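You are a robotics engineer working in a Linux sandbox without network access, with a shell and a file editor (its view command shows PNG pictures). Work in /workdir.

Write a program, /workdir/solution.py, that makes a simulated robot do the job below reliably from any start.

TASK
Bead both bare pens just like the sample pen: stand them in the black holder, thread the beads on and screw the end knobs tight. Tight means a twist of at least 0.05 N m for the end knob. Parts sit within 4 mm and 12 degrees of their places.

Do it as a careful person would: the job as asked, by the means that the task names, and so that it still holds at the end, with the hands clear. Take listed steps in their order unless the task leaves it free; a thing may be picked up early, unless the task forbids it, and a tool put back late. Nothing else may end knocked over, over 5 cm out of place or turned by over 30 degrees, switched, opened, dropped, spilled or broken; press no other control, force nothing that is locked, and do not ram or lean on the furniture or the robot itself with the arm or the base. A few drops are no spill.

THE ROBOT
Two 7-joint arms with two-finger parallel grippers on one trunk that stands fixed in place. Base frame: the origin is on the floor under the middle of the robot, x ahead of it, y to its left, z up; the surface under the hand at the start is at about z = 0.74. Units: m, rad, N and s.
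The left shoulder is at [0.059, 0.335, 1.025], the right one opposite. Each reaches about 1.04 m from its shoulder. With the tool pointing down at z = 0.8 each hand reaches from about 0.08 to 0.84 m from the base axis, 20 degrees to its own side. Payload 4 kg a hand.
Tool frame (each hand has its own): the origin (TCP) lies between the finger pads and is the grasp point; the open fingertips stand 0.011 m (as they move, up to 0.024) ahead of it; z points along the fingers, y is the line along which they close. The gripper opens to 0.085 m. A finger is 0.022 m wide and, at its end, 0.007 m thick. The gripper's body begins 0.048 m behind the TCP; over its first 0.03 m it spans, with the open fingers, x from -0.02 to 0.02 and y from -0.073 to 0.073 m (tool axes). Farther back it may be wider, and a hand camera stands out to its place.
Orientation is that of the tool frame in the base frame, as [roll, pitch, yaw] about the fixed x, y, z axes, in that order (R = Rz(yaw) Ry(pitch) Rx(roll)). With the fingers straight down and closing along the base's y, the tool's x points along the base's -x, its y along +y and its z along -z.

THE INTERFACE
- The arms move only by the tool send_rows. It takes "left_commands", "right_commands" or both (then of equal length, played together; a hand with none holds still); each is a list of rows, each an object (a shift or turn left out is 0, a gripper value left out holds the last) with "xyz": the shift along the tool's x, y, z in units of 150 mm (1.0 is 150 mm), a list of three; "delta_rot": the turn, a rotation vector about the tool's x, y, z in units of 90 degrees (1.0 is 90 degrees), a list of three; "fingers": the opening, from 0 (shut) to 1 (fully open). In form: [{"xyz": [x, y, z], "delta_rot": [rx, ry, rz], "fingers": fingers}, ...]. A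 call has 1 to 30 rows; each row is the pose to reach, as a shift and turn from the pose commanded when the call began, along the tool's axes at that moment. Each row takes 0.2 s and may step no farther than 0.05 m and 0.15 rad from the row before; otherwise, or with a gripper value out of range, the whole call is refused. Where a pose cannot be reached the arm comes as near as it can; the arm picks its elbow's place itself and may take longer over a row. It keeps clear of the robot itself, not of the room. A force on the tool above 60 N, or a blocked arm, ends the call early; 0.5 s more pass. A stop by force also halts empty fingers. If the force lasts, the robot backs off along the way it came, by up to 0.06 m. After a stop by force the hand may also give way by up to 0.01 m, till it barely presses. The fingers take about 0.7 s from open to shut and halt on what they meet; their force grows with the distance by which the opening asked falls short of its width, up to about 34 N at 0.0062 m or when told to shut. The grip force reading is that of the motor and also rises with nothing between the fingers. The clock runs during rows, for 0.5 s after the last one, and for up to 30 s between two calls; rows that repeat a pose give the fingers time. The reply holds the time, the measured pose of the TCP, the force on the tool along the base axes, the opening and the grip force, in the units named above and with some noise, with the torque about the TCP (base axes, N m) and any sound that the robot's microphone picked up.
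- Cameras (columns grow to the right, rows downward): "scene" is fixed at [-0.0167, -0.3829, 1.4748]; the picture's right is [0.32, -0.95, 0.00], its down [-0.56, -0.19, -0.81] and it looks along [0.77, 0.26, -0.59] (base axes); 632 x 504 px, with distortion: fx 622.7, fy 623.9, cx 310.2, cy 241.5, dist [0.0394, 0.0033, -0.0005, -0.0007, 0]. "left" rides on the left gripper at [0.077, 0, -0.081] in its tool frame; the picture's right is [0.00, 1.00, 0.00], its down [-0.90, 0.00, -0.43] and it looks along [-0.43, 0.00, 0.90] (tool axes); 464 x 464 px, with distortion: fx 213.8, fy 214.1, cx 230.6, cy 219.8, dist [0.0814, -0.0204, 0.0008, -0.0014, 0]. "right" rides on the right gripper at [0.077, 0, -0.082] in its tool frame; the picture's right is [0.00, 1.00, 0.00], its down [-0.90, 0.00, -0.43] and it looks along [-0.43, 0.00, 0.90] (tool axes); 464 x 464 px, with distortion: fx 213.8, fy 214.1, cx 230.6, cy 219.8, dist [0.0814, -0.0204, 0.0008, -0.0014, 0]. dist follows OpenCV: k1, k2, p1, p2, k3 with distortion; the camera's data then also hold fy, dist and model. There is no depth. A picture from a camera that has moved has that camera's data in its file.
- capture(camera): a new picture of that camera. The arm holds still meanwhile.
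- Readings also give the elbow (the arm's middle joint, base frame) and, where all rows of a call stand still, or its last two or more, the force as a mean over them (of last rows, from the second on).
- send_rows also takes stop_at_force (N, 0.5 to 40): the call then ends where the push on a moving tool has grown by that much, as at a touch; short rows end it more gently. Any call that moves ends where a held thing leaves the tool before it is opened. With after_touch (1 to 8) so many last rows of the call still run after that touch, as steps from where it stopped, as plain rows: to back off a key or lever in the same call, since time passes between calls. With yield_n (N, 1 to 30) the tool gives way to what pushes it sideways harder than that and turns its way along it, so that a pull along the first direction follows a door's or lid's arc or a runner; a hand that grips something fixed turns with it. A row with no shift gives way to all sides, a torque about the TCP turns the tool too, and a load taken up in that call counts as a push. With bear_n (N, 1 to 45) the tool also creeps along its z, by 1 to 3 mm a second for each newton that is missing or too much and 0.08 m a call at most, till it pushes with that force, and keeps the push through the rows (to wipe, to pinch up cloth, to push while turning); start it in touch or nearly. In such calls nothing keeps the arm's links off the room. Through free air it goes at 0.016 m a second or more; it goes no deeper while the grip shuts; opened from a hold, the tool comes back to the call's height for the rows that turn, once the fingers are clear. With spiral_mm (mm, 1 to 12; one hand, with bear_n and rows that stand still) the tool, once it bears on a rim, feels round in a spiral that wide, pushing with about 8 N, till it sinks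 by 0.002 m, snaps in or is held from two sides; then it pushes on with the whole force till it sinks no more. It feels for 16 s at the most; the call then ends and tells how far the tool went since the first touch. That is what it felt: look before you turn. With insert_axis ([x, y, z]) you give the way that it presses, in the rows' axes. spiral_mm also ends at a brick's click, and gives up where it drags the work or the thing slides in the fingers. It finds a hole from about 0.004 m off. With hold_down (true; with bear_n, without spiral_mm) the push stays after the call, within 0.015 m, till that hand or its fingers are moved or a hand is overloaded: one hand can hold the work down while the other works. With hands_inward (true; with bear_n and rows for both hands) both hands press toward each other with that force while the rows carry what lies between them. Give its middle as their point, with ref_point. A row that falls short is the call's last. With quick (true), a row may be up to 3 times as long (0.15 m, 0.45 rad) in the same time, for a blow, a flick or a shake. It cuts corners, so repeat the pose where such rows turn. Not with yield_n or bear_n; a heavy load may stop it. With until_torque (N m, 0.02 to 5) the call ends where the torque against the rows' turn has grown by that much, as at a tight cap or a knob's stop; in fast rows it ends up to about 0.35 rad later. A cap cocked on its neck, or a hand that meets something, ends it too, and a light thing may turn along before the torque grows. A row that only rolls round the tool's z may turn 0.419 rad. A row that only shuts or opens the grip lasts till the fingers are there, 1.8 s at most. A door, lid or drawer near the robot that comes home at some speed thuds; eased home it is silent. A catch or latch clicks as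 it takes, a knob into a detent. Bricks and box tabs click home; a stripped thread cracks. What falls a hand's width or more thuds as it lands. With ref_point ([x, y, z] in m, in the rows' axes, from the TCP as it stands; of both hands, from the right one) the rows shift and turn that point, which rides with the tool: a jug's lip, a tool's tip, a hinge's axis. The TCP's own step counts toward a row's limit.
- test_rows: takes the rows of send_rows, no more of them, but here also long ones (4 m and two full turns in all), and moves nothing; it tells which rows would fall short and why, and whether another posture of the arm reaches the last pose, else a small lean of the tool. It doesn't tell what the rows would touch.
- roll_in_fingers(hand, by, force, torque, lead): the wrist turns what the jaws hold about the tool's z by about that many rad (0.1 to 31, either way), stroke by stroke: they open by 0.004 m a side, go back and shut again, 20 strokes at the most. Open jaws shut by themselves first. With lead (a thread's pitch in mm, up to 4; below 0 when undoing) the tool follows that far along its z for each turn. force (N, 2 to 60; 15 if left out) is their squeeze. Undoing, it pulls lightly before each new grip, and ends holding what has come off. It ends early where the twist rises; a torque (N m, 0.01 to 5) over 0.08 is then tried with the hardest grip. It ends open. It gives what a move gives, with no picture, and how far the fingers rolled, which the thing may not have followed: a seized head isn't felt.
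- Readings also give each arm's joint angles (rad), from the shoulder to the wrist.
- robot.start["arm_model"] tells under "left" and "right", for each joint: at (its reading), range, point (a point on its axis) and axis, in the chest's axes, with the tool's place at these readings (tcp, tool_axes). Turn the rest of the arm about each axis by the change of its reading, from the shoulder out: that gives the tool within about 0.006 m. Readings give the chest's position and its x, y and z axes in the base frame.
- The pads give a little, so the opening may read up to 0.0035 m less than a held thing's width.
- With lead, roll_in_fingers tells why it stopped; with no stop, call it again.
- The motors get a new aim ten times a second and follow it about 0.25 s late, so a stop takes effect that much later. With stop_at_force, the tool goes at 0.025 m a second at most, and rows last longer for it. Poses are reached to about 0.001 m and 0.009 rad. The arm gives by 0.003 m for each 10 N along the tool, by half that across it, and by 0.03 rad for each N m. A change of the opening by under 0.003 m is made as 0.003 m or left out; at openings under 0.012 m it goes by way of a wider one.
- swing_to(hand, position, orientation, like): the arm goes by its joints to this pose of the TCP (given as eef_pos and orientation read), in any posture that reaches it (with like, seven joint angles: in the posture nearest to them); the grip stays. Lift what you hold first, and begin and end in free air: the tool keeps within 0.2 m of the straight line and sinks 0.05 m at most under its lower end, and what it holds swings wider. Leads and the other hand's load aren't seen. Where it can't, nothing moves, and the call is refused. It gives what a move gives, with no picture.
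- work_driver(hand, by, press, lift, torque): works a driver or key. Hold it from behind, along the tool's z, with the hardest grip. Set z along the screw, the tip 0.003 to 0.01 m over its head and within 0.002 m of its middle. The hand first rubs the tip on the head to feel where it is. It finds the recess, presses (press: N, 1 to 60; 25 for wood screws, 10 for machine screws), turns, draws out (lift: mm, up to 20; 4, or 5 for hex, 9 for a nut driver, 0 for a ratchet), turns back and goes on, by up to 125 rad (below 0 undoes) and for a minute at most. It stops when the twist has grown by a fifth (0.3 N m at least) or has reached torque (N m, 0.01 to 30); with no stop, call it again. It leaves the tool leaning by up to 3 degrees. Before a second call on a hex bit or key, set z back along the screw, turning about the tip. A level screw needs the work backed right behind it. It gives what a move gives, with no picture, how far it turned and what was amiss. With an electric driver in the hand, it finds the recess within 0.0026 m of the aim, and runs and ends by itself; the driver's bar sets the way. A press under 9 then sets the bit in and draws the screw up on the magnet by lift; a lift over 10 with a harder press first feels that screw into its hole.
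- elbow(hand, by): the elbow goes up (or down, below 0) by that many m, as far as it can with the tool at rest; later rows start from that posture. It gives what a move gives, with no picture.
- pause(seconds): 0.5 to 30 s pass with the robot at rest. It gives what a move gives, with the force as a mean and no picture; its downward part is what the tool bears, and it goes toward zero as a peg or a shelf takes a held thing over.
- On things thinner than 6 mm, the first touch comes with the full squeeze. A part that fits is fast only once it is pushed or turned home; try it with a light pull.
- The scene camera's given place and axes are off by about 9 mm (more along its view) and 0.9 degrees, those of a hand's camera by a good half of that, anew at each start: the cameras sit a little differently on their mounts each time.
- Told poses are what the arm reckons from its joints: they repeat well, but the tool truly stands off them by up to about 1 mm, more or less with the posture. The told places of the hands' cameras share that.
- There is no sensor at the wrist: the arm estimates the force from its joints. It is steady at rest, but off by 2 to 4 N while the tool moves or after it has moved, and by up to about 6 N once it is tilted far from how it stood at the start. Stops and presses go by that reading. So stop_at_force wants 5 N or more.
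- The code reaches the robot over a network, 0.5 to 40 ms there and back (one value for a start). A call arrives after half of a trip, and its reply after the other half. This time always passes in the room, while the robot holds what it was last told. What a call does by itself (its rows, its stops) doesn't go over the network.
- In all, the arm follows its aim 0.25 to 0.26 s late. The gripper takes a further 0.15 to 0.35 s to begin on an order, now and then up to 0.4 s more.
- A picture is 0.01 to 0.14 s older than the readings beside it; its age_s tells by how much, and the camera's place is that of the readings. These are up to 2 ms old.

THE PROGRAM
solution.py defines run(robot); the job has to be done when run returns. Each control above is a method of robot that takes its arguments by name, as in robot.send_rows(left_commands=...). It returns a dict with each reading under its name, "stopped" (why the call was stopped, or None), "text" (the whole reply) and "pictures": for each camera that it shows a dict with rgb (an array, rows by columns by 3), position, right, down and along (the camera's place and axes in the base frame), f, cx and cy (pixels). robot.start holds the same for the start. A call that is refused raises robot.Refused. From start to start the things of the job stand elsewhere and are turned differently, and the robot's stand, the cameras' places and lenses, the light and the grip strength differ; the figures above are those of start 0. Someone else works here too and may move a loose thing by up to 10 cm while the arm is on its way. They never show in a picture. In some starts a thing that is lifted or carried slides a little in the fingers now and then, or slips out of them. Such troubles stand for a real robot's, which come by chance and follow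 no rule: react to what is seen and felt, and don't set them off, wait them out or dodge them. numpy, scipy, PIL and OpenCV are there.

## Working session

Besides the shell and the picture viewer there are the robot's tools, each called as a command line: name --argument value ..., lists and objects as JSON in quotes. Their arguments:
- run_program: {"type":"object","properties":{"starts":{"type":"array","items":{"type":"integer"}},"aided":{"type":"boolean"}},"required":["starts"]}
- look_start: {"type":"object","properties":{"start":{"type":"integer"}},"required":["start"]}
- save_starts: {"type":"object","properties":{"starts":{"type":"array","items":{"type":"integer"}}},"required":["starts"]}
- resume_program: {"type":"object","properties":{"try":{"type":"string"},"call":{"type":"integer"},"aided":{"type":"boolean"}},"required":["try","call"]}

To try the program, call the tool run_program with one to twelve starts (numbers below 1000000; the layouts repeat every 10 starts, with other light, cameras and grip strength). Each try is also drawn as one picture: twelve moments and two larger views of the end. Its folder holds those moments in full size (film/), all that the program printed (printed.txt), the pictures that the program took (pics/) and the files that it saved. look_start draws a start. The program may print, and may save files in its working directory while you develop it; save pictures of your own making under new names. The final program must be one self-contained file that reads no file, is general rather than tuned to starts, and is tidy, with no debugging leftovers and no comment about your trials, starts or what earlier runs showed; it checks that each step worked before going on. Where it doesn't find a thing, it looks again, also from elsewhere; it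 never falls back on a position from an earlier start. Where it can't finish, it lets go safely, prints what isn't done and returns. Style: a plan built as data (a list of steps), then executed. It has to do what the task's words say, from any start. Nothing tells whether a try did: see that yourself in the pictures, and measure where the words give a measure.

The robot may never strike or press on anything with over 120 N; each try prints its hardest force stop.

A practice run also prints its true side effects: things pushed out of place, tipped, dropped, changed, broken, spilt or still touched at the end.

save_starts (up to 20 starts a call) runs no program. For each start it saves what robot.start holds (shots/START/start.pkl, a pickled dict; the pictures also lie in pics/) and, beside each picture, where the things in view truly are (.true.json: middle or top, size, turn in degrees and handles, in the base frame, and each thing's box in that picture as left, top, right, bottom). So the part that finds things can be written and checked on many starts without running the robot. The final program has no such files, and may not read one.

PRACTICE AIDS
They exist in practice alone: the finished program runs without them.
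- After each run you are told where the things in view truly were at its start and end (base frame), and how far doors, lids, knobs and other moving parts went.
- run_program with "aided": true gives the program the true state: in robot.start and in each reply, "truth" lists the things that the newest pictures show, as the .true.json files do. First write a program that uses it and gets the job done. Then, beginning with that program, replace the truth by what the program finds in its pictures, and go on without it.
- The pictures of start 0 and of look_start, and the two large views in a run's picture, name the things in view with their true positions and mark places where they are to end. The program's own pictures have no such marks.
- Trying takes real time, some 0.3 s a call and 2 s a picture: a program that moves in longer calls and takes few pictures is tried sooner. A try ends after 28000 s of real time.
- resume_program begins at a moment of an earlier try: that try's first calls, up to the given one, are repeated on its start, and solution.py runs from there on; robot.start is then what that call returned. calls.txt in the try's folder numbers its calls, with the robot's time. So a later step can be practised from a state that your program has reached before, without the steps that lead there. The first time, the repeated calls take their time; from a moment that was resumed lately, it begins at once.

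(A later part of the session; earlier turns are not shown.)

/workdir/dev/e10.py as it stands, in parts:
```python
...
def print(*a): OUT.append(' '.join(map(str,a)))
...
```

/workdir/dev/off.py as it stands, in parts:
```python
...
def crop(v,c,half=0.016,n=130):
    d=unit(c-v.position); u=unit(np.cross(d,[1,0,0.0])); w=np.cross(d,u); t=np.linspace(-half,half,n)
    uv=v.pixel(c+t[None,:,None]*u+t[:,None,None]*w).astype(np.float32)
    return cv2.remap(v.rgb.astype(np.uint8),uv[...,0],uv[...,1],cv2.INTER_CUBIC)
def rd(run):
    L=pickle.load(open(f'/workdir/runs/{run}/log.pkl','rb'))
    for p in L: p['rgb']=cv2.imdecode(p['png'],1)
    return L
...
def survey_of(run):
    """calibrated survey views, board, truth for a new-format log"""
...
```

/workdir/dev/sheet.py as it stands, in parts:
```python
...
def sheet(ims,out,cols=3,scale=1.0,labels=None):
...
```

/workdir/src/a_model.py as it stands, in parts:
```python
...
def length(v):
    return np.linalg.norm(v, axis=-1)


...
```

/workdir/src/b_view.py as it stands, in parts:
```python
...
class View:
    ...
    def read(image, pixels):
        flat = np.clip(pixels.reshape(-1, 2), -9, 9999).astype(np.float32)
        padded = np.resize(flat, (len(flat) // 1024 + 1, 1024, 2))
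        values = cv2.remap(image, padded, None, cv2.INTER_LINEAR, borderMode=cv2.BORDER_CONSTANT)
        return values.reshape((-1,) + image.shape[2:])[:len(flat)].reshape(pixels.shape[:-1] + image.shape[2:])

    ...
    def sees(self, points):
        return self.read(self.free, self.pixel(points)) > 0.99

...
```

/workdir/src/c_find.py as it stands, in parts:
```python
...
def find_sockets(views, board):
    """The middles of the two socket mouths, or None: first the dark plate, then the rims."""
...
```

```bash
cd /workdir; sed -n 431,850p src/e_job.py
```

```text
        note("socket", fit, (mouth - self.sockets[n]) / MM)
        if fit < 0.1:
            self.holder_lost = True
            raise Trouble("the holder is no longer where it was")
        self.sockets[n] = mouth

    def pen_in_hand(self, arm, held):
        """How the pen is now seen to lie in the tool's axes."""
        self.check_hold(arm, 2 * PEN_RADIUS)
        view = arm.look()
        position, axes = view.pose
        seen, fit = refit_held_pen(view, PenPose(placed(held.tip, view.pose), axes @ held.axis))
        note("pen held", fit, ((seen.tip - position) @ axes - held.tip) / MM, degrees_between(seen.axis @ axes, held.axis))
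        return PenPose((seen.tip - position) @ axes, unit(seen.axis @ axes * [1, 0, 1])) if fit > 1.2 else held

    def stand_pen(self, n):
        grasp, held, axes = self.pick_pen(n)
        arm, azimuth = grasp.arm, azimuth_of(axes)

        def upright_over(place):
            return pose_with(held.tip, place, attitude(azimuth, np.degrees(np.arctan2(held.axis[0], -held.axis[2]))))

        self.go(arm, upright_over(self.sockets[n] + 0.03 * UP))
        self.check_hold(arm, 2 * PEN_RADIUS)
        self.sight_socket(arm, n)
        self.go(arm, upright_over(self.sockets[n] + 0.025 * UP))
        for aside in [np.zeros(3)] + [3 * MM * heading(azimuth + a) for a in (180.0, 0.0, 90.0, 270.0)]:
            held = self.pen_in_hand(arm, held)
            over = upright_over(self.sockets[n] + aside + 0.01 * UP)
            arm.move(over, 0.01, held.tip, rest=1)
            self.pens[n].standing = True
            touched = arm.feel(raised(over, -0.01 - 0.034), force=12)
            depth = self.sockets[n][2] - placed(held.tip, arm.pose)[2]
            note("pen in", touched, depth, arm.reading("ft_force"))
            if depth > PEN_CONE + 3 * MM:
                arm.release(2 * PEN_RADIUS + 3 * MM)
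                self.let_go(arm, grasp.opening, 0.12)
                self.stale = False
                return
            arm.move(raised(over, 0.01), 0.01)
            self.pens[n].standing = False
        raise Trouble("the pen does not go into its socket")

    def look_at_pen(self, n, point, count):
        """Slanting views of a point on pen n, by the hand that is nearest to it."""
        arm = min(self.arms, key=lambda arm: length(arm.pose[0] - point) + self.plan_threading(arm, n, KNOB)[0] / 50)
        axes = arm.pose[1]
        if abs(degrees_between(axes[:, 2], -UP) - WORK_TILT) > 2:
            axes = self.plan_threading(arm, n, KNOB)[1]
        if axes is None:
            raise Trouble("the holder is out of reach")
        self.go(arm, pose_with(grip_point(WORK_TILT, 7 * MM), self.rod_tip(n) + 0.04 * UP, axes))
        return self.look_past_load(arm, arm.look(), [point], count, [self.pens[n]])

    def pen_stands(self, n):
        pen = self.pens[n]
        if pen.standing:
            pen.standing = self.measure_rod(n, self.look_at_pen(n, self.on_pen(n, 0.135), 2)) > 0.2
            self.stale |= not pen.standing
        return pen.standing

    # ------------------------------------------------------------ loose parts

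    def find(self, kind):
        for wider in (None, False, True):
            if wider is not None:
                self.survey(wider)
            found = [part for part in self.parts if part.kind is kind]
            if found:
                return max(found, key=lambda part: part.score)
        raise Trouble(f"no {kind.name} is in view")

    def grasps(self, part, attitudes):
        """(cost, grasp) for a part, for both arms and these (azimuth, tilt) pairs; crowding is not counted."""
        room_below = part.centre[2] - part.floor - 1.2 * MM
        for arm, (azimuth, tilt) in itertools.product(self.arms, attitudes):
            axes, depth = attitude(azimuth, tilt), min(7 * MM, room_below)
            pose = pose_with(grip_point(tilt, depth), part.centre, axes)
            strain = arm.strain(pose, raised(pose, HOVER)) + max(-arm.side * part.centre[1] - 0.1, 0) / 0.05
            for (less, slack, cost) in ((0, 8, 0), (0, 5, 0.5), (2, 8, 1.0), (2, 5, 1.5)) if strain < np.inf else ():
                grasp = Grasp(arm, axes, grip_point(tilt, depth - less * MM), 2 * part.kind.radius + slack * MM)
                yield strain + cost + self.wariness(part.centre, grasp), grasp

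    def grasp_crowding(self, part, grasp):
        return self.crowding(grasp.at(part.centre), grasp.opening, 4 * MM, [part], part.floor)

    def plan_threading(self, arm, n, kind):
        """The cost and the tool's axes for bringing a part down pen n."""
        point, seat = grip_point(WORK_TILT, 7 * MM), self.stack_top(n) + kind.height / 2 * UP
        options = [(arm.strain(pose_with(point, seat, axes), pose_with(point, self.rod_tip(n) + 0.03 * UP, axes)), axes)
                   for axes in (attitude(azimuth, WORK_TILT) for azimuth in range(-120, 121, 10))]
        return cheapest(options, lambda axes: self.crowding(pose_with(point, seat, axes), 0.026, 0.02, [self.pens[n]]))

    def lift(self, part, grasp):
        self.close_in(grasp, part.centre, 2 * part.kind.radius)
        self.parts = [other for other in self.parts if other is not part]
        self.stale = True
        arm, picked = grasp.arm, grasp.arm.pose
        arm.load = (part.centre - arm.pose[0]) @ arm.pose[1] + part.kind.radius * directions(45)
        arm.put_back = lambda: self.set_down(arm, picked, 2 * part.kind.radius)
        arm.move(raised(picked, 0.03), 0.015)
        self.check_hold(arm, 2 * part.kind.radius)

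    def hover_over(self, part, grasp):
        """Brings the open fingers over a part and sees it from there."""
        self.go(grasp.arm, raised(grasp.at(part.centre), HOVER), grasp.opening)
        view = grasp.arm.look()
        centre, fit = climb(lambda c: outline_fit(view, part.kind, c), part.centre, 4.5 * MM, 0.75 * MM)
        note("hover", part.kind.name, fit, (centre - part.centre) / MM)
        if not is_kind([view], part.kind, centre, fit):
            self.stale = True
            raise Trouble(f"the {part.kind.name} is no longer where it was")
        part.centre = centre
        return view

    def examine(self, part):
        """Looks at a part from above and all round to see which way its hole runs."""
        sides = [(0, 88), (0, 48), (90, 48), (180, 55), (-90, 48)]
        views = self.look_round(self.nearer_arm(part.centre), part.centre, sides, 0.125)
        part.axis = part_axis(views, part)
        note("examined", part.kind.name, part.axis)

    def rehandle(self, part):
        """Sets a part down on a spare place, upright or as near to that as one move allows."""
        axis = part.axis
        lying = abs(axis[2]) < 0.9
        azimuths = [bearing(axis) + a + b for a in (0, 180) for b in (0, -12, 12)] if lying else range(0, 360, 15)
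        options = []
        for cost, grasp in self.grasps(part, itertools.product(azimuths, range(-45, 66, 10))):
            held = axis @ grasp.axes
            for tilt in range(-45, 66, 5):
                upright = (attitude(0, tilt) @ held)[2]
                off = np.degrees(np.arccos(np.clip(upright if part.kind is KNOB else abs(upright), -1, 1)))
                drop = max(-np.min((hand_points(0.018)[0] - grasp.point) @ attitude(0, tilt)[2]) - part.kind.height / 2 + MM, 0)
                options.append((cost + min(off / 5, 6 + off / 15) + drop / 0.005, (grasp, tilt, drop, held)))
        crowding = lru_cache(None)(lambda grasp: self.grasp_crowding(part, grasp))

        def further_cost(option):
            cost = crowding(option[0])
            return cost if cost == np.inf else cost + self.spare_place(part, *option)[0]

        _, option = cheapest(options, further_cost)
        if option is None:
            raise Trouble(f"the {part.kind.name} cannot be grasped where it lies")
        grasp = option[0]
        note("rehandle", grasp.arm.name, azimuth_of(grasp.axes), np.degrees(np.arcsin(grasp.axes[2, 0])), option[1:])
        self.go(grasp.arm, raised(grasp.at(part.centre), HOVER), grasp.opening)
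        grasp.arm.look()
        self.lift(part, grasp)
        self.set_aside(part, *option)

    def spare_place(self, part, grasp, tilt, drop, held):
        options, things = [], self.things([part])
        for spot in SPARE_PLACES:
            place = self.board.to_base([*spot, PLATE_Z + part.kind.height / 2])
            if clearance(at_height(place, PLATE_Z)[None], things) < 0.022 or grasp.arm.side * place[1] < -0.12:
                continue
            toward_arm = bearing(SHOULDER * [1, grasp.arm.side, 1] - place)
            for azimuth in range(-180, 180, 30):
                axes = attitude(azimuth, tilt)
                top = axes @ held
                facing = length(top[:2]) * abs(wrapped(bearing(top) - toward_arm)) / 60
                options.append((facing + abs(wrapped(azimuth - toward_arm - 180)) / 200, (place, grasp.at(place + drop * UP, axes))))
        return cheapest(options, lambda o: grasp.arm.strain(o[1], raised(o[1], HOVER))
                        + self.crowding(o[1], grasp.opening, 8 * MM, [part], PLATE_Z))

    def set_down(self, arm, pose, size):
        self.go(arm, raised(pose, 0.022))
        self.check_hold(arm, size)
        arm.feel(pose, 4 * MM)
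        arm.release(size + 4 * MM)
        self.let_go(arm, size + 8 * MM)

    def set_aside(self, part, grasp, tilt, drop, held):
        _, option = self.spare_place(part, grasp, tilt, drop, held)
        if option is None:
            raise Trouble(f"there is no free place for the {part.kind.name}")
        self.set_down(grasp.arm, option[1], 2 * part.kind.radius)
        self.parts.append(Part(part.kind, option[0], part.score + 1))
        self.stale = False

    def fetch(self, kind, n):
        """Takes an upright part of this kind into a hand; gives its grasp and the axes for threading it."""
        for _ in range(6):
            part = self.find(kind)
            if kind is KNOB and part.axis is None:
                self.examine(part)
            if part.axis is not None and not is_upright(kind, part.axis):
                self.rehandle(part)
                continue
            threading = {arm: self.plan_threading(arm, n, kind) for arm in self.arms}
            options = [(cost + threading[grasp.arm][0], grasp)
                       for cost, grasp in self.grasps(part, [(azimuth, WORK_TILT) for azimuth in range(-180, 180, 8)])]
            cost, grasp = cheapest(options, lambda g: self.grasp_crowding(part, g))
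            if grasp is None:
                self.examine(part)
                self.rehandle(part)
                continue
            note("grasp", kind.name, grasp.arm.name, round(azimuth_of(grasp.axes)), round(cost, 2), grasp.opening)
            view = self.hover_over(part, grasp)
            if kind is not KNOB and part.axis is None:
                axis, fit = hole_axis([view], kind, [part.centre], lowest=40)
                note("hole", axis, fit)
                if fit < 0.15 or not is_upright(kind, axis):
                    self.examine(part)
                    continue
            self.lift(part, grasp)
            return grasp, threading[grasp.arm][1]
        raise Trouble(f"the {kind.name} does not stay upright")

    # ------------------------------------------------------------ threading

    def measure_rod(self, n, views):
        free = PEN_LENGTH - self.stack_length(n)
        upright = self.sockets[n] + (PEN_LENGTH - SOCKET_DEPTH) * UP
        tip, fit = climb(lambda tips: rod_fit(views, tips, self.sockets[n], free), upright, 7 * MM, 0.5 * MM)
        note("rod", n, free, round(fit, 2), (tip - upright) / MM)
        self.pens[n].lean = tip - upright
        return fit

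    def bring_over_rod(self, n, kind, grasp, axes):
        """Measures the held part and the rod with one camera and brings the one just over the other.

        Gives the part's middle in tool axes and the pose in which the two meet.
        """
        arm = grasp.arm
        self.go(arm, grasp.at(self.rod_tip(n) + 0.035 * UP, axes))
        self.check_hold(arm, 2 * kind.radius)
        views = self.look_past_load(arm, arm.look(), [self.rod_tip(n), self.rod_tip(n) - 0.02 * UP], 3, [self.pens[n]])
        if self.measure_rod(n, views) < 0.25:
            self.stale = self.holder_lost = True
            raise Trouble("the pen is no longer where it was")
        mouth = self.rod_tip(n) + kind.height / 2 * UP
        self.go(arm, grasp.at(mouth + 0.022 * UP, axes))
        self.check_hold(arm, 2 * kind.radius)
        views.append(arm.look())
        shift, fit = climb(lambda d: np.mean([upright_fit(view, kind, placed(grasp.point, view.pose) + d) for view in views], 0),
                           np.zeros(3), 4.5 * MM, 0.75 * MM)
        note("held", round(fit, 2), turn("z", -azimuth_of(axes)) @ shift / MM)
        held = grasp.point + shift @ axes
        entry = pose_with(held, mouth, axes)
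        arm.move(raised(entry, 5 * MM), 0.01)
        arm.settle(raised(entry, 5 * MM), held)
        return held, entry

    def thread(self, n, place):
        kind, pen = self.order[place], self.pens[n]
        grasp, axes = self.fetch(kind, n)
        arm = grasp.arm
        for _ in range(4):
            held, entry = self.bring_over_rod(n, kind, grasp, axes)
            seat = pose_with(held, self.stack_top(n) + (kind.height / 2 + 4 * MM) * UP, axes)
            pen.stack.append(kind)
            touched = arm.feel(raised(entry, -8 * MM), 2.5 * MM, 6)
            note("entry", touched, (placed(held, arm.pose) - self.rod_tip(n)) / MM, arm.reading("ft_force"))
            if not touched:
                touched = arm.feel(seat)
                note("seat", touched, (placed(held, arm.pose) - self.stack_top(n)) / MM, arm.reading("ft_force"))
                self.let_go(arm, 2 * kind.radius + 8 * MM, entry[0][2] + 0.03 - arm.pose[0][2])
                self.stale = False
                return
            arm.move(raised(entry, 0.02), 0.01)
            pen.stack.pop()
        raise Trouble(f"the {kind.name} does not go onto the rod")

    def carries(self, n, count):
        """Whether pen n is seen to carry this many parts."""
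        stack = self.pens[n].stack
        if len(stack) == count:
            kind = stack[-1]
            centre = self.stack_top(n) - kind.height / 2 * UP
            views = self.look_at_pen(n, centre, 2)
            if not sits_on_pen(views, kind, centre):
                stack.pop()
                self.stale = True
        return len(stack) >= count

    # ------------------------------------------------------------ the end knobs

    def put_on_knob(self, n):
        grasp, axes = self.fetch(KNOB, n)
        arm = grasp.arm
        held, entry = self.bring_over_rod(n, KNOB, grasp, axes)
        for aside in (4.2, 0):
            start = (entry[0] + aside * MM * axes[:, 1] + 4 * MM * UP, axes)
            arm.move(start, 0.01)
            arm.settle(start, held)
            touched = arm.feel(raised(start, -0.011), MM, 6)
            note("knob", aside, touched, (placed(held, arm.pose) - self.rod_tip(n)) / MM, arm.reading("ft_force"))
            if aside:
                arm.move(start, 0.01)
                held, entry = self.bring_over_rod(n, KNOB, grasp, axes)
        self.pens[n].stack.append(KNOB)
        self.let_go(arm, 2 * KNOB.radius + 8 * MM)
        self.stale = False

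    def plan_screwing(self, n):
        """A grasp that holds pen n by its barrel, and the azimuths between which the other hand turns its knob."""
        barrel, knob, pen = self.on_pen(n, BARREL_HOLD), self.rod_tip(n) + 3 * MM * UP, self.pens[n]
        azimuths, options = np.arange(-120, 121, 5), []
        for holder in self.arms:
            turner = self.other(holder)
            poses = [pose_with(grip_point(WORK_TILT, 6.5 * MM), knob, attitude(azimuth, WORK_TILT)) for azimuth in azimuths]
            costs = np.array([turner.strain(pose, raised(pose, HOVER)) for pose in poses])
            costs += [cost if cost == np.inf else self.crowding(pose, 0.026, 0.015, [pen]) for cost, pose in zip(costs, poses)]
            for azimuth in azimuths[::2]:
                grasp = Grasp(holder, attitude(azimuth, 72), np.array([0, 0, 0.014]), 0.032)
                apart = np.where(holder.side * (azimuths - azimuth) >= HANDS_APART, costs, np.inf)
                cost, stroke = min((apart[i:i + steps + 1].max() + 36 / steps, (azimuths[i + steps], azimuths[i]))
                                   for steps in range(6, 19) for i in range(len(azimuths) - steps))
                options.append((cost + holder.strain(grasp.at(barrel)), (grasp, stroke)))

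        def further_cost(option):
            grasp = option[0]
            back = barrel - BARREL_APPROACH * heading(azimuth_of(grasp.axes))
            return grasp.arm.strain(grasp.at(back)) / 4 + max(self.crowding(grasp.at(p), grasp.opening, 8 * MM, [pen, ("socket", n)]) for p in (barrel, back))

        _, option = cheapest(options, further_cost)
        if option is None:
            raise Trouble("there is no room for both hands at the pen")
        return option

    def screw_tight(self, n):
        """One hand holds the barrel while the other turns the knob, till the whole pen is forced round."""
        hold, stroke = self.plan_screwing(n)
        holder, turner = hold.arm, self.other(hold.arm)
        note("screw", holder.name, azimuth_of(hold.axes), stroke)
        barrel, ahead = self.on_pen(n, BARREL_HOLD), heading(azimuth_of(hold.axes))
        back = hold.at(barrel - BARREL_APPROACH * ahead)
        self.park(holder)
        self.go(holder, back, hold.opening)
        view, points = holder.look(), np.linspace(-0.015, 0.012, 10)[:, None] * UP
        shifts = np.arange(-6, 6.1, 0.25)[:, None] * MM * hold.axes[:, 1]
        fits = shaft_edges(view, barrel + shifts[:, None] + points, UP, PEN_RADIUS).mean(1)
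        note("barrel", fits.max(), shifts[np.argmax(fits)] / MM)
        if fits.max() < 0.15:
            self.stale = self.holder_lost = True
            raise Trouble("the pen is no longer where it was")
        try:
            if holder.feel(hold.at(barrel + shifts[np.argmax(fits)])):
                raise Trouble("a finger met something on its way to the barrel")
            holder.grip(0)
            self.check_hold(holder, 2 * PEN_RADIUS)
            self.turn_knob(n, turner, stroke)
        finally:
            if length(turner.pose[0] - self.rod_tip(n)) < 0.05:
                self.let_go(turner, 0.026, 0.06)
            self.park(turner)
            holder.release(hold.opening)
            holder.move(back, 0.015)
            self.park(holder)

    def turn_knob(self, n, arm, stroke):
        point, knob = grip_point(WORK_TILT, 6.5 * MM), self.rod_tip(n) + 3 * MM * UP
        holder, (first, last) = self.other(arm), stroke
        hand = [post(p, 0.01, p[2] + 0.01) for p in placed(hand_points(0.012)[1][::5], holder.pose)]
        middle = attitude((first + last) / 2, WORK_TILT)
        arm.travel(pose_with(point, knob + 0.025 * UP, middle), self.floors() + self.things() + hand, 0.025)
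        view = arm.look()
        centre, fit = climb(lambda c: upright_fit(view, KNOB, c), knob + 2 * MM * UP, 4.5 * MM, 0.75 * MM)
        note("knob on pen", fit, (centre - knob) / MM)
        knob = at_height(centre, knob[2])
        arm.feel(pose_with(point, knob, middle))

        def arc(start, end, step):
            return [pose_with(point, knob, attitude(a, WORK_TILT)) for a in np.linspace(start, end, int(abs(end - start) / step) + 2)[1:]]

        rhinestones = [self.on_pen(n, PEN_COLLAR + sum(k.height for k in self.order[:i]) + kind.height / 2)
                       for i, kind in enumerate(self.order) if kind in (PURPLE, TEAL)]
        before, at, turned, forced = None, (first + last) / 2, 0, 0
        while forced < 2:
            if turned > MOST_TURNS * 360:
                raise Trouble("the knob does not tighten")
            start = first - 7 * (turned // (first - last) % 2)
            way_back = arc(at, start, 7)
            arm.send([arm.pose] + way_back + way_back[-1:] * 2, [0.025] * (len(way_back) + 2) + [0.0])
            if arm.width < 2 * KNOB.radius - 3.5 * MM:
                raise Trouble("the knob is not between the fingers")
            arm.send(arc(start, last, 7))
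            at, turned, view = last, turned + start - last, holder.look()
            note("stroke", turned, arm.width, arm.reading("ft_force"), holder.reading("ft_force"))
            if before is not None:
                has_turned(before, view, rhinestones[1])
            forced = forced + 1 if before is not None and has_turned(before, view, rhinestones[0]) else 0
            before = view
        self.pens[n].tight = True

    def is_tight(self, n):
        return self.pens[n].tight

    def inspect(self):
        """A last look at both pens, after which the hands go clear."""
        for n in range(len(self.pens)):
            if read_order(self.look_at_pen(n, self.on_pen(n, 0.115), 2), self.on_pen(n, PEN_COLLAR)) != self.order:
                raise Trouble(f"pen {n + 1} does not look like the sample")
        for arm in self.arms:
            self.park(arm)

    # ------------------------------------------------------------ after a trouble

    def clear_hands(self):
        """Puts down whatever is held and takes both hands away."""
        for arm in self.arms:
            if arm.pose[0][2] < 0.95:
                arm.move(raised(arm.pose, 0.03), 0.01)
            if arm.put_back is not None and arm.width > 5 * MM:
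                arm.put_back()
            arm.release(max(arm.width, 0.03))
        for arm in self.arms if self.board is not None else ():
            self.park(arm)

    def recover(self):
        self.clear_hands()
        if self.stale:
            self.survey()
```

```bash
cd /workdir; cat dev/off.py dev/sub.py dev/sheet.py dev/t23.py dev/t24.py dev/x2.py; ls dev; ls runs
```

```text
import sys,pickle,glob,time,json
sys.path.insert(0,'/workdir/dev')
from sheet import sheet
for f in sorted(glob.glob('/workdir/src/[a-y]_*.py')): exec(compile(open(f).read(),f,'exec'))
np.set_printoptions(precision=3,suppress=True,linewidth=170)
def mk(p,mount=np.zeros(6)):
    s=p['state']; h=p['cam']
    v=View(p,(np.array(s[h+'_eef_pos']),Rotation.from_euler('xyz',s[h+'_orientation']).as_matrix()),s[h+'_width'],mount,np.zeros(2)); v.pic=p; return v
LOGS=['/workdir/runs/015_start0/log.pkl']+[f'/workdir/runs/016_start{i}/log.pkl' for i in (1,2,3,4,7,8)]
def load(f,tags=('sv',)):
    C=pickle.load(open('/workdir/dev/cals.pkl','rb')); L=pickle.load(open(f,'rb')); o,yaw,m=C[f]; b=Frame(o,yaw); V=[]
    for k,h in enumerate(('left','right')):
        W=[mk(p,m[k]) for p in L if p['cam']==h and p['tag'].startswith('sv')]; w=white_balance(W,b)
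        W=[mk(p,m[k]) for p in L if p['cam']==h and p['tag'].startswith(tags)]
        for v in W: v.white=w
        V+=W
    seen={}
    for p in L:
        for x in p['state'].get('truth',[]): seen[(x['name'],)+tuple(np.round(x['centre'],2))]=x
    return b,V,list(seen.values())
def crop(v,c,half=0.016,n=130):
    d=unit(c-v.position); u=unit(np.cross(d,[1,0,0.0])); w=np.cross(d,u); t=np.linspace(-half,half,n)
    uv=v.pixel(c+t[None,:,None]*u+t[:,None,None]*w).astype(np.float32)
    return cv2.remap(v.rgb.astype(np.uint8),uv[...,0],uv[...,1],cv2.INTER_CUBIC)
def rd(run):
    L=pickle.load(open(f'/workdir/runs/{run}/log.pkl','rb'))
    for p in L: p['rgb']=cv2.imdecode(p['png'],1)
    return L
def vw(p):
    v=mk(p,p['mount']); v.white=p['white']; return v
def survey_of(run):
    """calibrated survey views, board, truth for a new-format log"""
    L=rd(run); S=[p for p in L if 'get_bearings' in p['tag']]
    V=[[mk(p) for p in S if p['cam']==h] for h in ('left','right')]
    b,fit=find_board([V[0][0],V[1][0]]); b,m=calibrate(V,b)
    for g in V:
        w=white_balance(g,b)
        for v in g: v.white=w
    seen={}
    for p in S:
        for x in p['state'].get('truth',[]): seen[(x['name'],)+tuple(np.round(x['centre'],2))]=x
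    return b,V[0][1:]+V[1][1:],list(seen.values())
def note(*a): print('   note',*a)
KINDS={k.name:k for k in BEADS+SPACERS+[KNOB,OTHER]}
def job_at(p):
    """a Job in the state of a log entry, on a robot that cannot move"""
    class R: start=p['state']; Refused=KeyError
    j=Job(R); j.board=Frame(*p['board']); j.sockets=p['sockets']; j.parts=[Part(KINDS[n],c,1) for n,c in p['parts']]
    j.order=[PURPLE,SILVER,PEARL,GOLD,TEAL]
    for pen,s,l in zip(j.pens,p['stacks'],p['leans']): pen.stack=[KINDS[k] for k in s]; pen.lean=l; pen.standing=bool(np.any(l))
    for a in j.arms: a.wall=j.board.origin[1]+WALL_ROOM
    return j
def sub(f,a,b):
    f='/workdir/src/'+f; s=open(f).read(); assert s.count(a)==1,(f,a,s.count(a)); open(f,'w').write(s.replace(a,b))
import sys,pickle,numpy as np,cv2
from PIL import Image
def sheet(ims,out,cols=3,scale=1.0,labels=None):
    ims=[cv2.resize(np.ascontiguousarray(i),None,fx=scale,fy=scale,interpolation=cv2.INTER_CUBIC) for i in ims]
    h=max(i.shape[0] for i in ims); w=max(i.shape[1] for i in ims)
    rows=(len(ims)+cols-1)//cols
    W=np.zeros((rows*h,cols*w,3),np.uint8)
    for k,i in enumerate(ims):
        if i.ndim==2: i=np.dstack([i]*3)
        i=i.copy()
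        if labels: cv2.putText(i,str(labels[k]),(3,12),cv2.FONT_HERSHEY_SIMPLEX,0.42,(255,255,0),1,cv2.LINE_AA)
        W[k//cols*h:k//cols*h+i.shape[0],k%cols*w:k%cols*w+i.shape[1]]=i
    Image.fromarray(W).save(out)
if __name__=='__main__':
    L=pickle.load(open(sys.argv[1],'rb'))
    idx=eval(sys.argv[2]) if len(sys.argv)>2 else range(len(L))
    sc=float(sys.argv[3]) if len(sys.argv)>3 else 1
    cols=int(sys.argv[4]) if len(sys.argv)>4 else 3
    sheet([L[i]['rgb'] for i in idx],'/workdir/v/s.png',cols,sc,[f"{i} {L[i]['tag']}" for i in idx])
exec(open('/workdir/dev/off.py').read())
G=grip_point(39,.007); order=[PURPLE,SILVER,PEARL,GOLD,TEAL,KNOB]
def midline(view,width):
    ticks=np.arange(-3,3.01,.1)*MM; ys=width/2+np.arange(0,9,.25)*MM; zs=np.linspace(0,18,7)*MM
    def prof(side):
        pts=np.stack(np.broadcast_arrays(PAD_HALF,ticks[:,None,None]+side*ys[:,None],zs),-1)
        l=view.lightness(pts@view.pose[1].T+view.pose[0]).mean(2); return l-l.mean(1,keepdims=True)
    a,b=prof(1),prof(-1); f=(unit(a)*unit(b)).sum(1)
    return ticks[np.argmax(f)],f.max()
def spokes(view,c):
    out=[]
    for r in (2.5,4,5.5):
        p,t=view.ring(c+np.sqrt(7.8**2-r*r)*MM*UP,r*MM,UP,48); out.append(view.edge(p,np.cross(t,UP)).mean(1)-view.edge(p,t).mean(1)*0)
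    return np.mean(out,0)
for run in ('024_start0','024_start9'):
  L=rd(run); grp=[]
  for i,p in enumerate(L):
    if 'bring_over_rod/look' in p['tag'] or p['tag'].endswith('bring_over_rod') and grp:
        grp.append(vw(p))
        if p['tag'].endswith('bring_over_rod'):
            kind=KNOB if 'knob' in p['tag'] else order[len(p['stacks'][int(len(p['stacks'][0])==5)])]; f=heading(azimuth_of(grp[0].pose[1])); y=grp[0].pose[1][:,1]
            m=np.array([midline(v,p['state'][p['cam']+'_width']) for v in grp]); dy=np.median(m[:,0])
            tr=np.mean([v.pic['held'][1] for v in grp],0)-G/MM if 'held' in p else np.zeros(3)
            d=np.arange(-5,5.01,.1)[:,None]*MM*f+dy*y; s=''
            fs=[lambda v,c:upright_fit(v,kind,c),lambda v,c:outline_fit(v,kind,c)]+([spokes,lambda v,c:spokes(v,c)+outline_fit(v,kind,c),lambda v,c:sum(v.edge(*v.ring(c,r*MM,count=32)).mean(1) for r in (6.5,7,7.5,8))] if kind is KNOB else [])
            for fn in fs:
                q=np.mean([fn(v,placed(G,v.pose)+d) for v in grp],0); s+=f" | {d[np.argmax(q)]@f/MM:5.1f} {q.max():.2f}/{np.median(q):.2f}"
            print(i,kind.name[:6],p['cam'][0],np.round(m[:,0]/MM,1),f"{m[:,1].min():.2f} true fwd {tr@grp[0].pose[1].T@f:5.1f} up {tr@grp[0].pose[1][2]:4.1f}",s); grp=[]
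exec(open('/workdir/dev/off.py').read())
L=rd('024_start9')
for n,(a,b) in enumerate(((153,180),(198,248))):
    for i in range(b-7,b):
        p=L[i]; s=p['state']; h=p['cam']; o='left' if h=='right' else 'right'; j=job_at(p)
        tr=[(t['name'][:4],t['yaw'],t['centre'][2]) for t in s['truth'] if length((np.array(t['centre'])-j.sockets[n])[:2])<.01 and t['name'][:4] in('bare','end ','teal')]
        print(i,s[h+'_wrist_torque'],s[h+'_ft_force'],s[o+'_wrist_torque'],s[o+'_ft_force'],tr)
order=[PURPLE,SILVER,PEARL,GOLD,TEAL,KNOB]
for run in ('023_start0','024_start0','024_start9'):
  L=rd(run); grp=[]
  for i,p in enumerate(L):
    if 'carries/look_at_pen/look' in p['tag']:
        grp.append(vw(p))
        if len(grp)==2:
            j=job_at(p); n=int(np.argmin([length((s-np.mean([v.position for v in grp],0))[:2])+(len(q.stack)==0) for s,q in zip(j.sockets,j.pens)]))
            n=int(len(j.pens[1].stack) in (1,2,3,4) or (len(j.pens[1].stack)==5 and len(j.pens[0].stack)==5) or len(j.pens[1].stack)==6)
            kind=j.pens[n].stack[-1]; c=j.stack_top(n)-kind.height/2*UP+(5.5*MM*UP if kind is KNOB else 0)
            q,fit=peak_in_space(lambda c: roundness(grp,c,max(kind.radius,KNOB.radius)),c,3*MM,c[2]+np.array([-1,0,1])*MM)
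            o,of=climb(lambda c: np.mean([outline_fit(v,kind,c) for v in grp],0),c,3*MM,.75*MM)
            print(run,i,n,kind.name[:6],f"round {fit:.2f} out {of:.2f} tint {length(tint_of(grp,c,kind.height/3)-TINTS.get(kind,TINTS[SILVER])):.2f}",(q-c)/MM); grp=[]
TRIES = 2
base0.py
base1.py
base2.py
cal1.py
cal_l0.npy
cals.pkl
cam.py
e1.py
e10.py
e2.py
e3.py
e4.py
e5.py
e6.py
e7.py
e8.py
e9.py
ik1.py
ik2.py
kin.py
off.py
sheet.py
sub.py
t1.py
t10.py
t11.py
t12.py
t13.py
t14.py
t15.py
t16.py
t17.py
t18.py
t19.py
t2.py
t20.py
t21.py
t22.py
t23.py
t24.py
t3.py
t4.py
t5.py
t6.py
t7.py
t8.py
t9.py
x1.py
x2.py
002_start0
003_start0
004_start0
005_start0
006_start0
007_start0
008_start0
009_start0
010_start0
011_start0
012_start0
013_start0
014_start0
014_start1
014_start2
014_start3
014_start4
014_start5
014_start7
014_start8
015_start0
016_start1
016_start2
016_start3
016_start4
016_start5
016_start7
016_start8
017_start0
018_start9
019_start9
020_start0
020_start9
021_start0
021_start3
021_start6
021_start9
022_start0
022_start3
022_start6
022_start9
023_start0
023_start9
024_start0
024_start6
024_start9
```

```bash
cd /workdir; python3 dev/t24.py | tail -32; grep -n -A3 "knob" runs/024_start9/notes.txt | head -60; cat runs/024_start6/notes.txt | cut -c1-260
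```

```text
247 [0.01, 0.28, 0.28] [2.2, -5.3, -0.9] [0.27, 0.18, -0.05] [-0.8, -1.4, 3.7] [('bare', -91.0, 0.829), ('teal', 113.0, 0.889), ('end ', -100.0, 0.905)]
023_start0 48 0 purple round 0.22 out 0.39 tint 0.04 [ 1.  -0.5  1. ]
023_start0 57 0 silver round 0.04 out 0.08 tint 0.14 [-4.5 -4.5  0. ]
023_start0 76 0 pearl  round 0.02 out 0.12 tint 0.05 [ 2.5 -2.   1. ]
023_start0 85 0 gold s round 0.06 out 0.17 tint 0.59 [-3. -3.  1.]
023_start0 99 0 teal b round 0.02 out 0.11 tint 0.90 [ 4.5 -1.5 -1. ]
023_start0 113 1 purple round 0.09 out 0.17 tint 1.03 [-4.   2.5 -1. ]
023_start0 133 1 silver round 0.03 out 0.13 tint 0.08 [-3.   1.5  0. ]
023_start0 142 1 pearl  round 0.00 out 0.10 tint 0.10 [2.  4.5 1. ]
024_start0 47 0 purple round 0.22 out 0.40 tint 0.04 [0.  0.5 0. ]
024_start0 56 0 silver round 0.26 out 0.36 tint 0.03 [-2.5 -0.5  0. ]
024_start0 65 0 pearl  round 0.25 out 0.37 tint 0.04 [0. 0. 1.]
024_start0 74 0 gold s round 0.43 out 0.56 tint 0.10 [-0.5  0.5  0. ]
024_start0 83 0 teal b round 0.22 out 0.35 tint 0.05 [ 0.5 -1.   1. ]
024_start0 92 1 purple round 0.20 out 0.36 tint 0.05 [0. 0. 1.]
024_start0 101 1 silver round 0.26 out 0.36 tint 0.03 [ 1. -1.  1.]
024_start0 110 1 pearl  round 0.20 out 0.31 tint 0.03 [0.  1.5 1. ]
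024_start0 119 1 gold s round 0.45 out 0.53 tint 0.13 [-0.5 -0.5  1. ]
024_start0 128 1 teal b round 0.22 out 0.37 tint 0.05 [-0.5  0.  -1. ]
024_start0 147 0 end kn round 0.00 out 0.06 tint 0.15 [-2.5  1.5 -1. ]
024_start9 50 0 purple round 0.18 out 0.32 tint 0.05 [-2.5  2.5  1. ]
024_start9 59 0 silver round 0.27 out 0.37 tint 0.04 [-1.5  0.5  0. ]
024_start9 68 0 pearl  round 0.19 out 0.32 tint 0.04 [0. 0. 1.]
024_start9 77 0 gold s round 0.42 out 0.56 tint 0.12 [0. 0. 1.]
024_start9 86 0 teal b round 0.26 out 0.39 tint 0.04 [0.  1.5 1. ]
024_start9 95 1 purple round 0.27 out 0.43 tint 0.02 [-0.5 -0.5  0. ]
024_start9 104 1 silver round 0.23 out 0.34 tint 0.04 [-1. -1.  0.]
024_start9 113 1 pearl  round 0.19 out 0.30 tint 0.04 [1.5 0.  1. ]
024_start9 122 1 gold s round 0.44 out 0.59 tint 0.11 [0. 0. 1.]
024_start9 131 1 teal b round 0.29 out 0.46 tint 0.05 [1.5 1.  0. ]
024_start9 150 0 end kn round 0.19 out 0.30 tint 0.02 [-0.5  0.5  1. ]
024_start9 195 1 end kn round 0.22 out 0.34 tint 0.03 [-2.   2.5  1. ]
107: 595.1 #132 STEP put the end knob on pen 1
108: 627.1 #137 examined end knob [0. 0. 1.]
109: 627.1 #137 grasp end knob left 196 0.28 0.0238
110: 642.2 #138 hover end knob 0.651 [-0.83 -0.75  0.  ]
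111- 661.2 #142 rod 0 0.008 0.48 [-1.72 -1.78  0.  ]
112- 663.0 #143 held 0.62 [1.39 0.29 0.  ]
113: 673.1 #143 knob 4.2 True [-2.02 -3.76  7.38] [ 1.9 -2.7  1.3]
114- 681.0 #147 rod 0 0.008 0.47 [-1.61 -1.89  0.  ]
115- 682.8 #148 held 0.61 [1.39 0.29 0.  ]
116: 692.9 #148 knob 0 False [ 1.02 -0.27  4.81] [ 2.6 -1.2  4.4]
117: 701.0 #151 sits end knob 0.083 [-0.01 -0.03] 0.0339
118: 701.0 #151 STEP screw the end knob of pen 1 tight
119- 701.0 #151 screw right 50 (np.int64(5), np.int64(-85))
120- 709.5 #152 barrel 0.667 [-1.15  0.96 -0.  ]
121: 718.0 #153 knob on pen 0.967 [0.08 1.42 2.  ]
122- 726.5 #154 stroke 90 0.0157 [ 0.4 -3.1  2.1] [-2.1 -1.1  1.7]
123- 734.2 #155 stroke 173 0.0151 [-0.1 -7.1  1.2] [-1.3  0.2  1. ]
124- 734.2 #155 ncc -0.117
--
201: 946.4 #180 STEP put the end knob on pen 2
202: 959.4 #182 examined end knob [0. 0. 1.]
203: 959.4 #182 grasp end knob right 36 0.02 0.0238
204: 968.7 #183 hover end knob 0.364 [ 0.58 -0.33  0.  ]
205- 988.4 #187 rod 1 0.008 0.52 [ 1.33 -0.22  0.  ]
206- 990.6 #188 held 0.66 [-0.81 -0.84  0.  ]
207:1001.0 #188 knob 4.2 True [ 3.9  -3.66  8.11] [ 0.5 -2.   2.3]
208-1013.3 #192 rod 1 0.008 0.39 [ 2.17 -1.22  0.  ]
209-1015.6 #193 held 0.66 [-0.84 -0.49  0.  ]
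210:1025.6 #193 knob 0 False [-0.18  0.27  5.2 ] [-0.9 -1.3  4.8]
211:1035.8 #196 sits end knob 0.0792 [-0.04 -0.06] 0.026
212:1035.8 #196 STEP screw the end knob of pen 2 tight
213-1035.8 #196 screw left -40 (np.int64(55), np.int64(5))
214-1045.8 #197 barrel 0.526 [-0.16 -0.19  0.  ]
215:1054.3 #198 knob on pen 1.11 [-1.67  0.75  2.  ]
216-1061.0 #199 stroke 50 0.0159 [-0.4  1.1 -0.5] [-0.6 -5.7 -2. ]
217-1066.5 #200 stroke 93 0.0157 [0.2 0.4 0. ] [-0.1 -5.5 -1.2]
218-1066.5 #200 ncc 0.812
   0.0 #0 STEP find the board and the parts
  57.4 #20 stock [('purple', 0.55, 0.608, 0.358, 0.748), ('purple', 0.51, 0.689, 0.153, 0.756), ('teal b', 0.55, 0.675, -0.233, 0.748), ('teal b', 0.45, 0.686, 0.237, 0.761), ('gold s', 0.63, 0.635, -0.164, 0.761), ('gold s', 0.54, 0.59, 0.196, 0.761), ('silve
  57.4 #20 STEP read the sample pen
  74.8 #22 STEP see that the holder stands firm
 133.6 #46 stock [('purple', 0.48, 0.688, 0.153, 0.756), ('purple', 0.47, 0.608, 0.358, 0.748), ('teal b', 0.54, 0.675, -0.232, 0.748), ('teal b', 0.46, 0.686, 0.236, 0.761), ('gold s', 0.56, 0.634, -0.163, 0.761), ('silver', 0.52, 0.707, 0.29, 0.761), ('silve
 181.1 #52 STEP stand pen 1 in the holder
 185.6 #53 pen hover left 1.57 [1.44 5.14 0.  ] 0.162
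 202.6 #55 socket 0.299 [-1.11 -0.67  0.  ]
 204.3 #56 pen held 2.14 [ 2.   -0.42  2.07] 1.72
 210.1 #56 pen in False 0.0331 [ 2.1 -1.8  2.4]
 221.5 #59 rod 0 0.072 0.57 [-2.94 -0.67  0.  ]
 221.5 #59 STEP stand pen 2 in the holder
 230.3 #60 pen hover right 1.56 [1.23 5.66 0.  ] 0.487
 250.0 #62 socket 0.39 [-4.22 -2.    0.  ]
 254.1 #63 pen held 2.04 [-1.21 -1.38  1.05] 1.64
 260.1 #63 pen in False 0.0315 [4.1 3.1 0.7]
 265.4 #63 TROUBLE the holder is out of reach carry_out/call/pen_stands/look_at_pen
 273.8 #63 TROUBLE the holder is out of reach carry_out/call/pen_stands/look_at_pen
```

```bash
cd /workdir; grep stock runs/024_start6/notes.txt | rev | cut -c1-120 | rev; cat > dev/t25.py <<'EOF'
exec(open('/workdir/dev/off.py').read())
b,V,T=survey_of('024_start6')
print(b,[ (t['name'],t['centre'],t['yaw']) for t in T if 'hold' in t['name']])
print(find_sockets(V,b))
L=rd('024_start6')
print([(i,p['tag']) for i,p in enumerate(L) if 44<i<53]); print(L[48]['sockets'],L[-1]['sockets'])
c=[t for t in T if 'hold' in t['name']][0]['centre']; c=np.array(c)
W=[v for v in V if v.sees(c)]
print([(round(float(length(v.position-c)),2)) for v in W])
sheet([crop(v,c,.09,200) for v in W],'/workdir/v/s.png',5)
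EOF
python3 dev/t25.py
```

```text
Frame(origin=array([0.68 , 0.063, 0.   ]), yaw=np.float64(-2.0068775705240225)) [('pen holder', [0.812, 0.113, 0.77], -170.0)]
None
[(45, 'call/steady_holder/examine_holder/survey/tour'), (46, 'call/steady_holder/examine_holder/look_round/look_from'), (47, 'call/steady_holder/examine_holder/look_round/look_from'), (48, 'call/steady_holder/examine_holder/look_round/look_from'), (49, 'call/steady_holder/examine_holder/look_round/look_from'), (50, 'call/steady_holder/examine_holder/look_round/look_from'), (51, 'call/steady_holder/examine_holder/look_round/look_from'), (52, 'call/stand_pen/pick_pen')]
[[0.773 0.105 0.792]
 [0.851 0.119 0.792]] [[0.737 0.11  0.792]
 [0.814 0.116 0.792]]
[0.36, 0.33, 0.25, 0.29, 0.26]bash: rev: command not found
bash: rev: command not found
```

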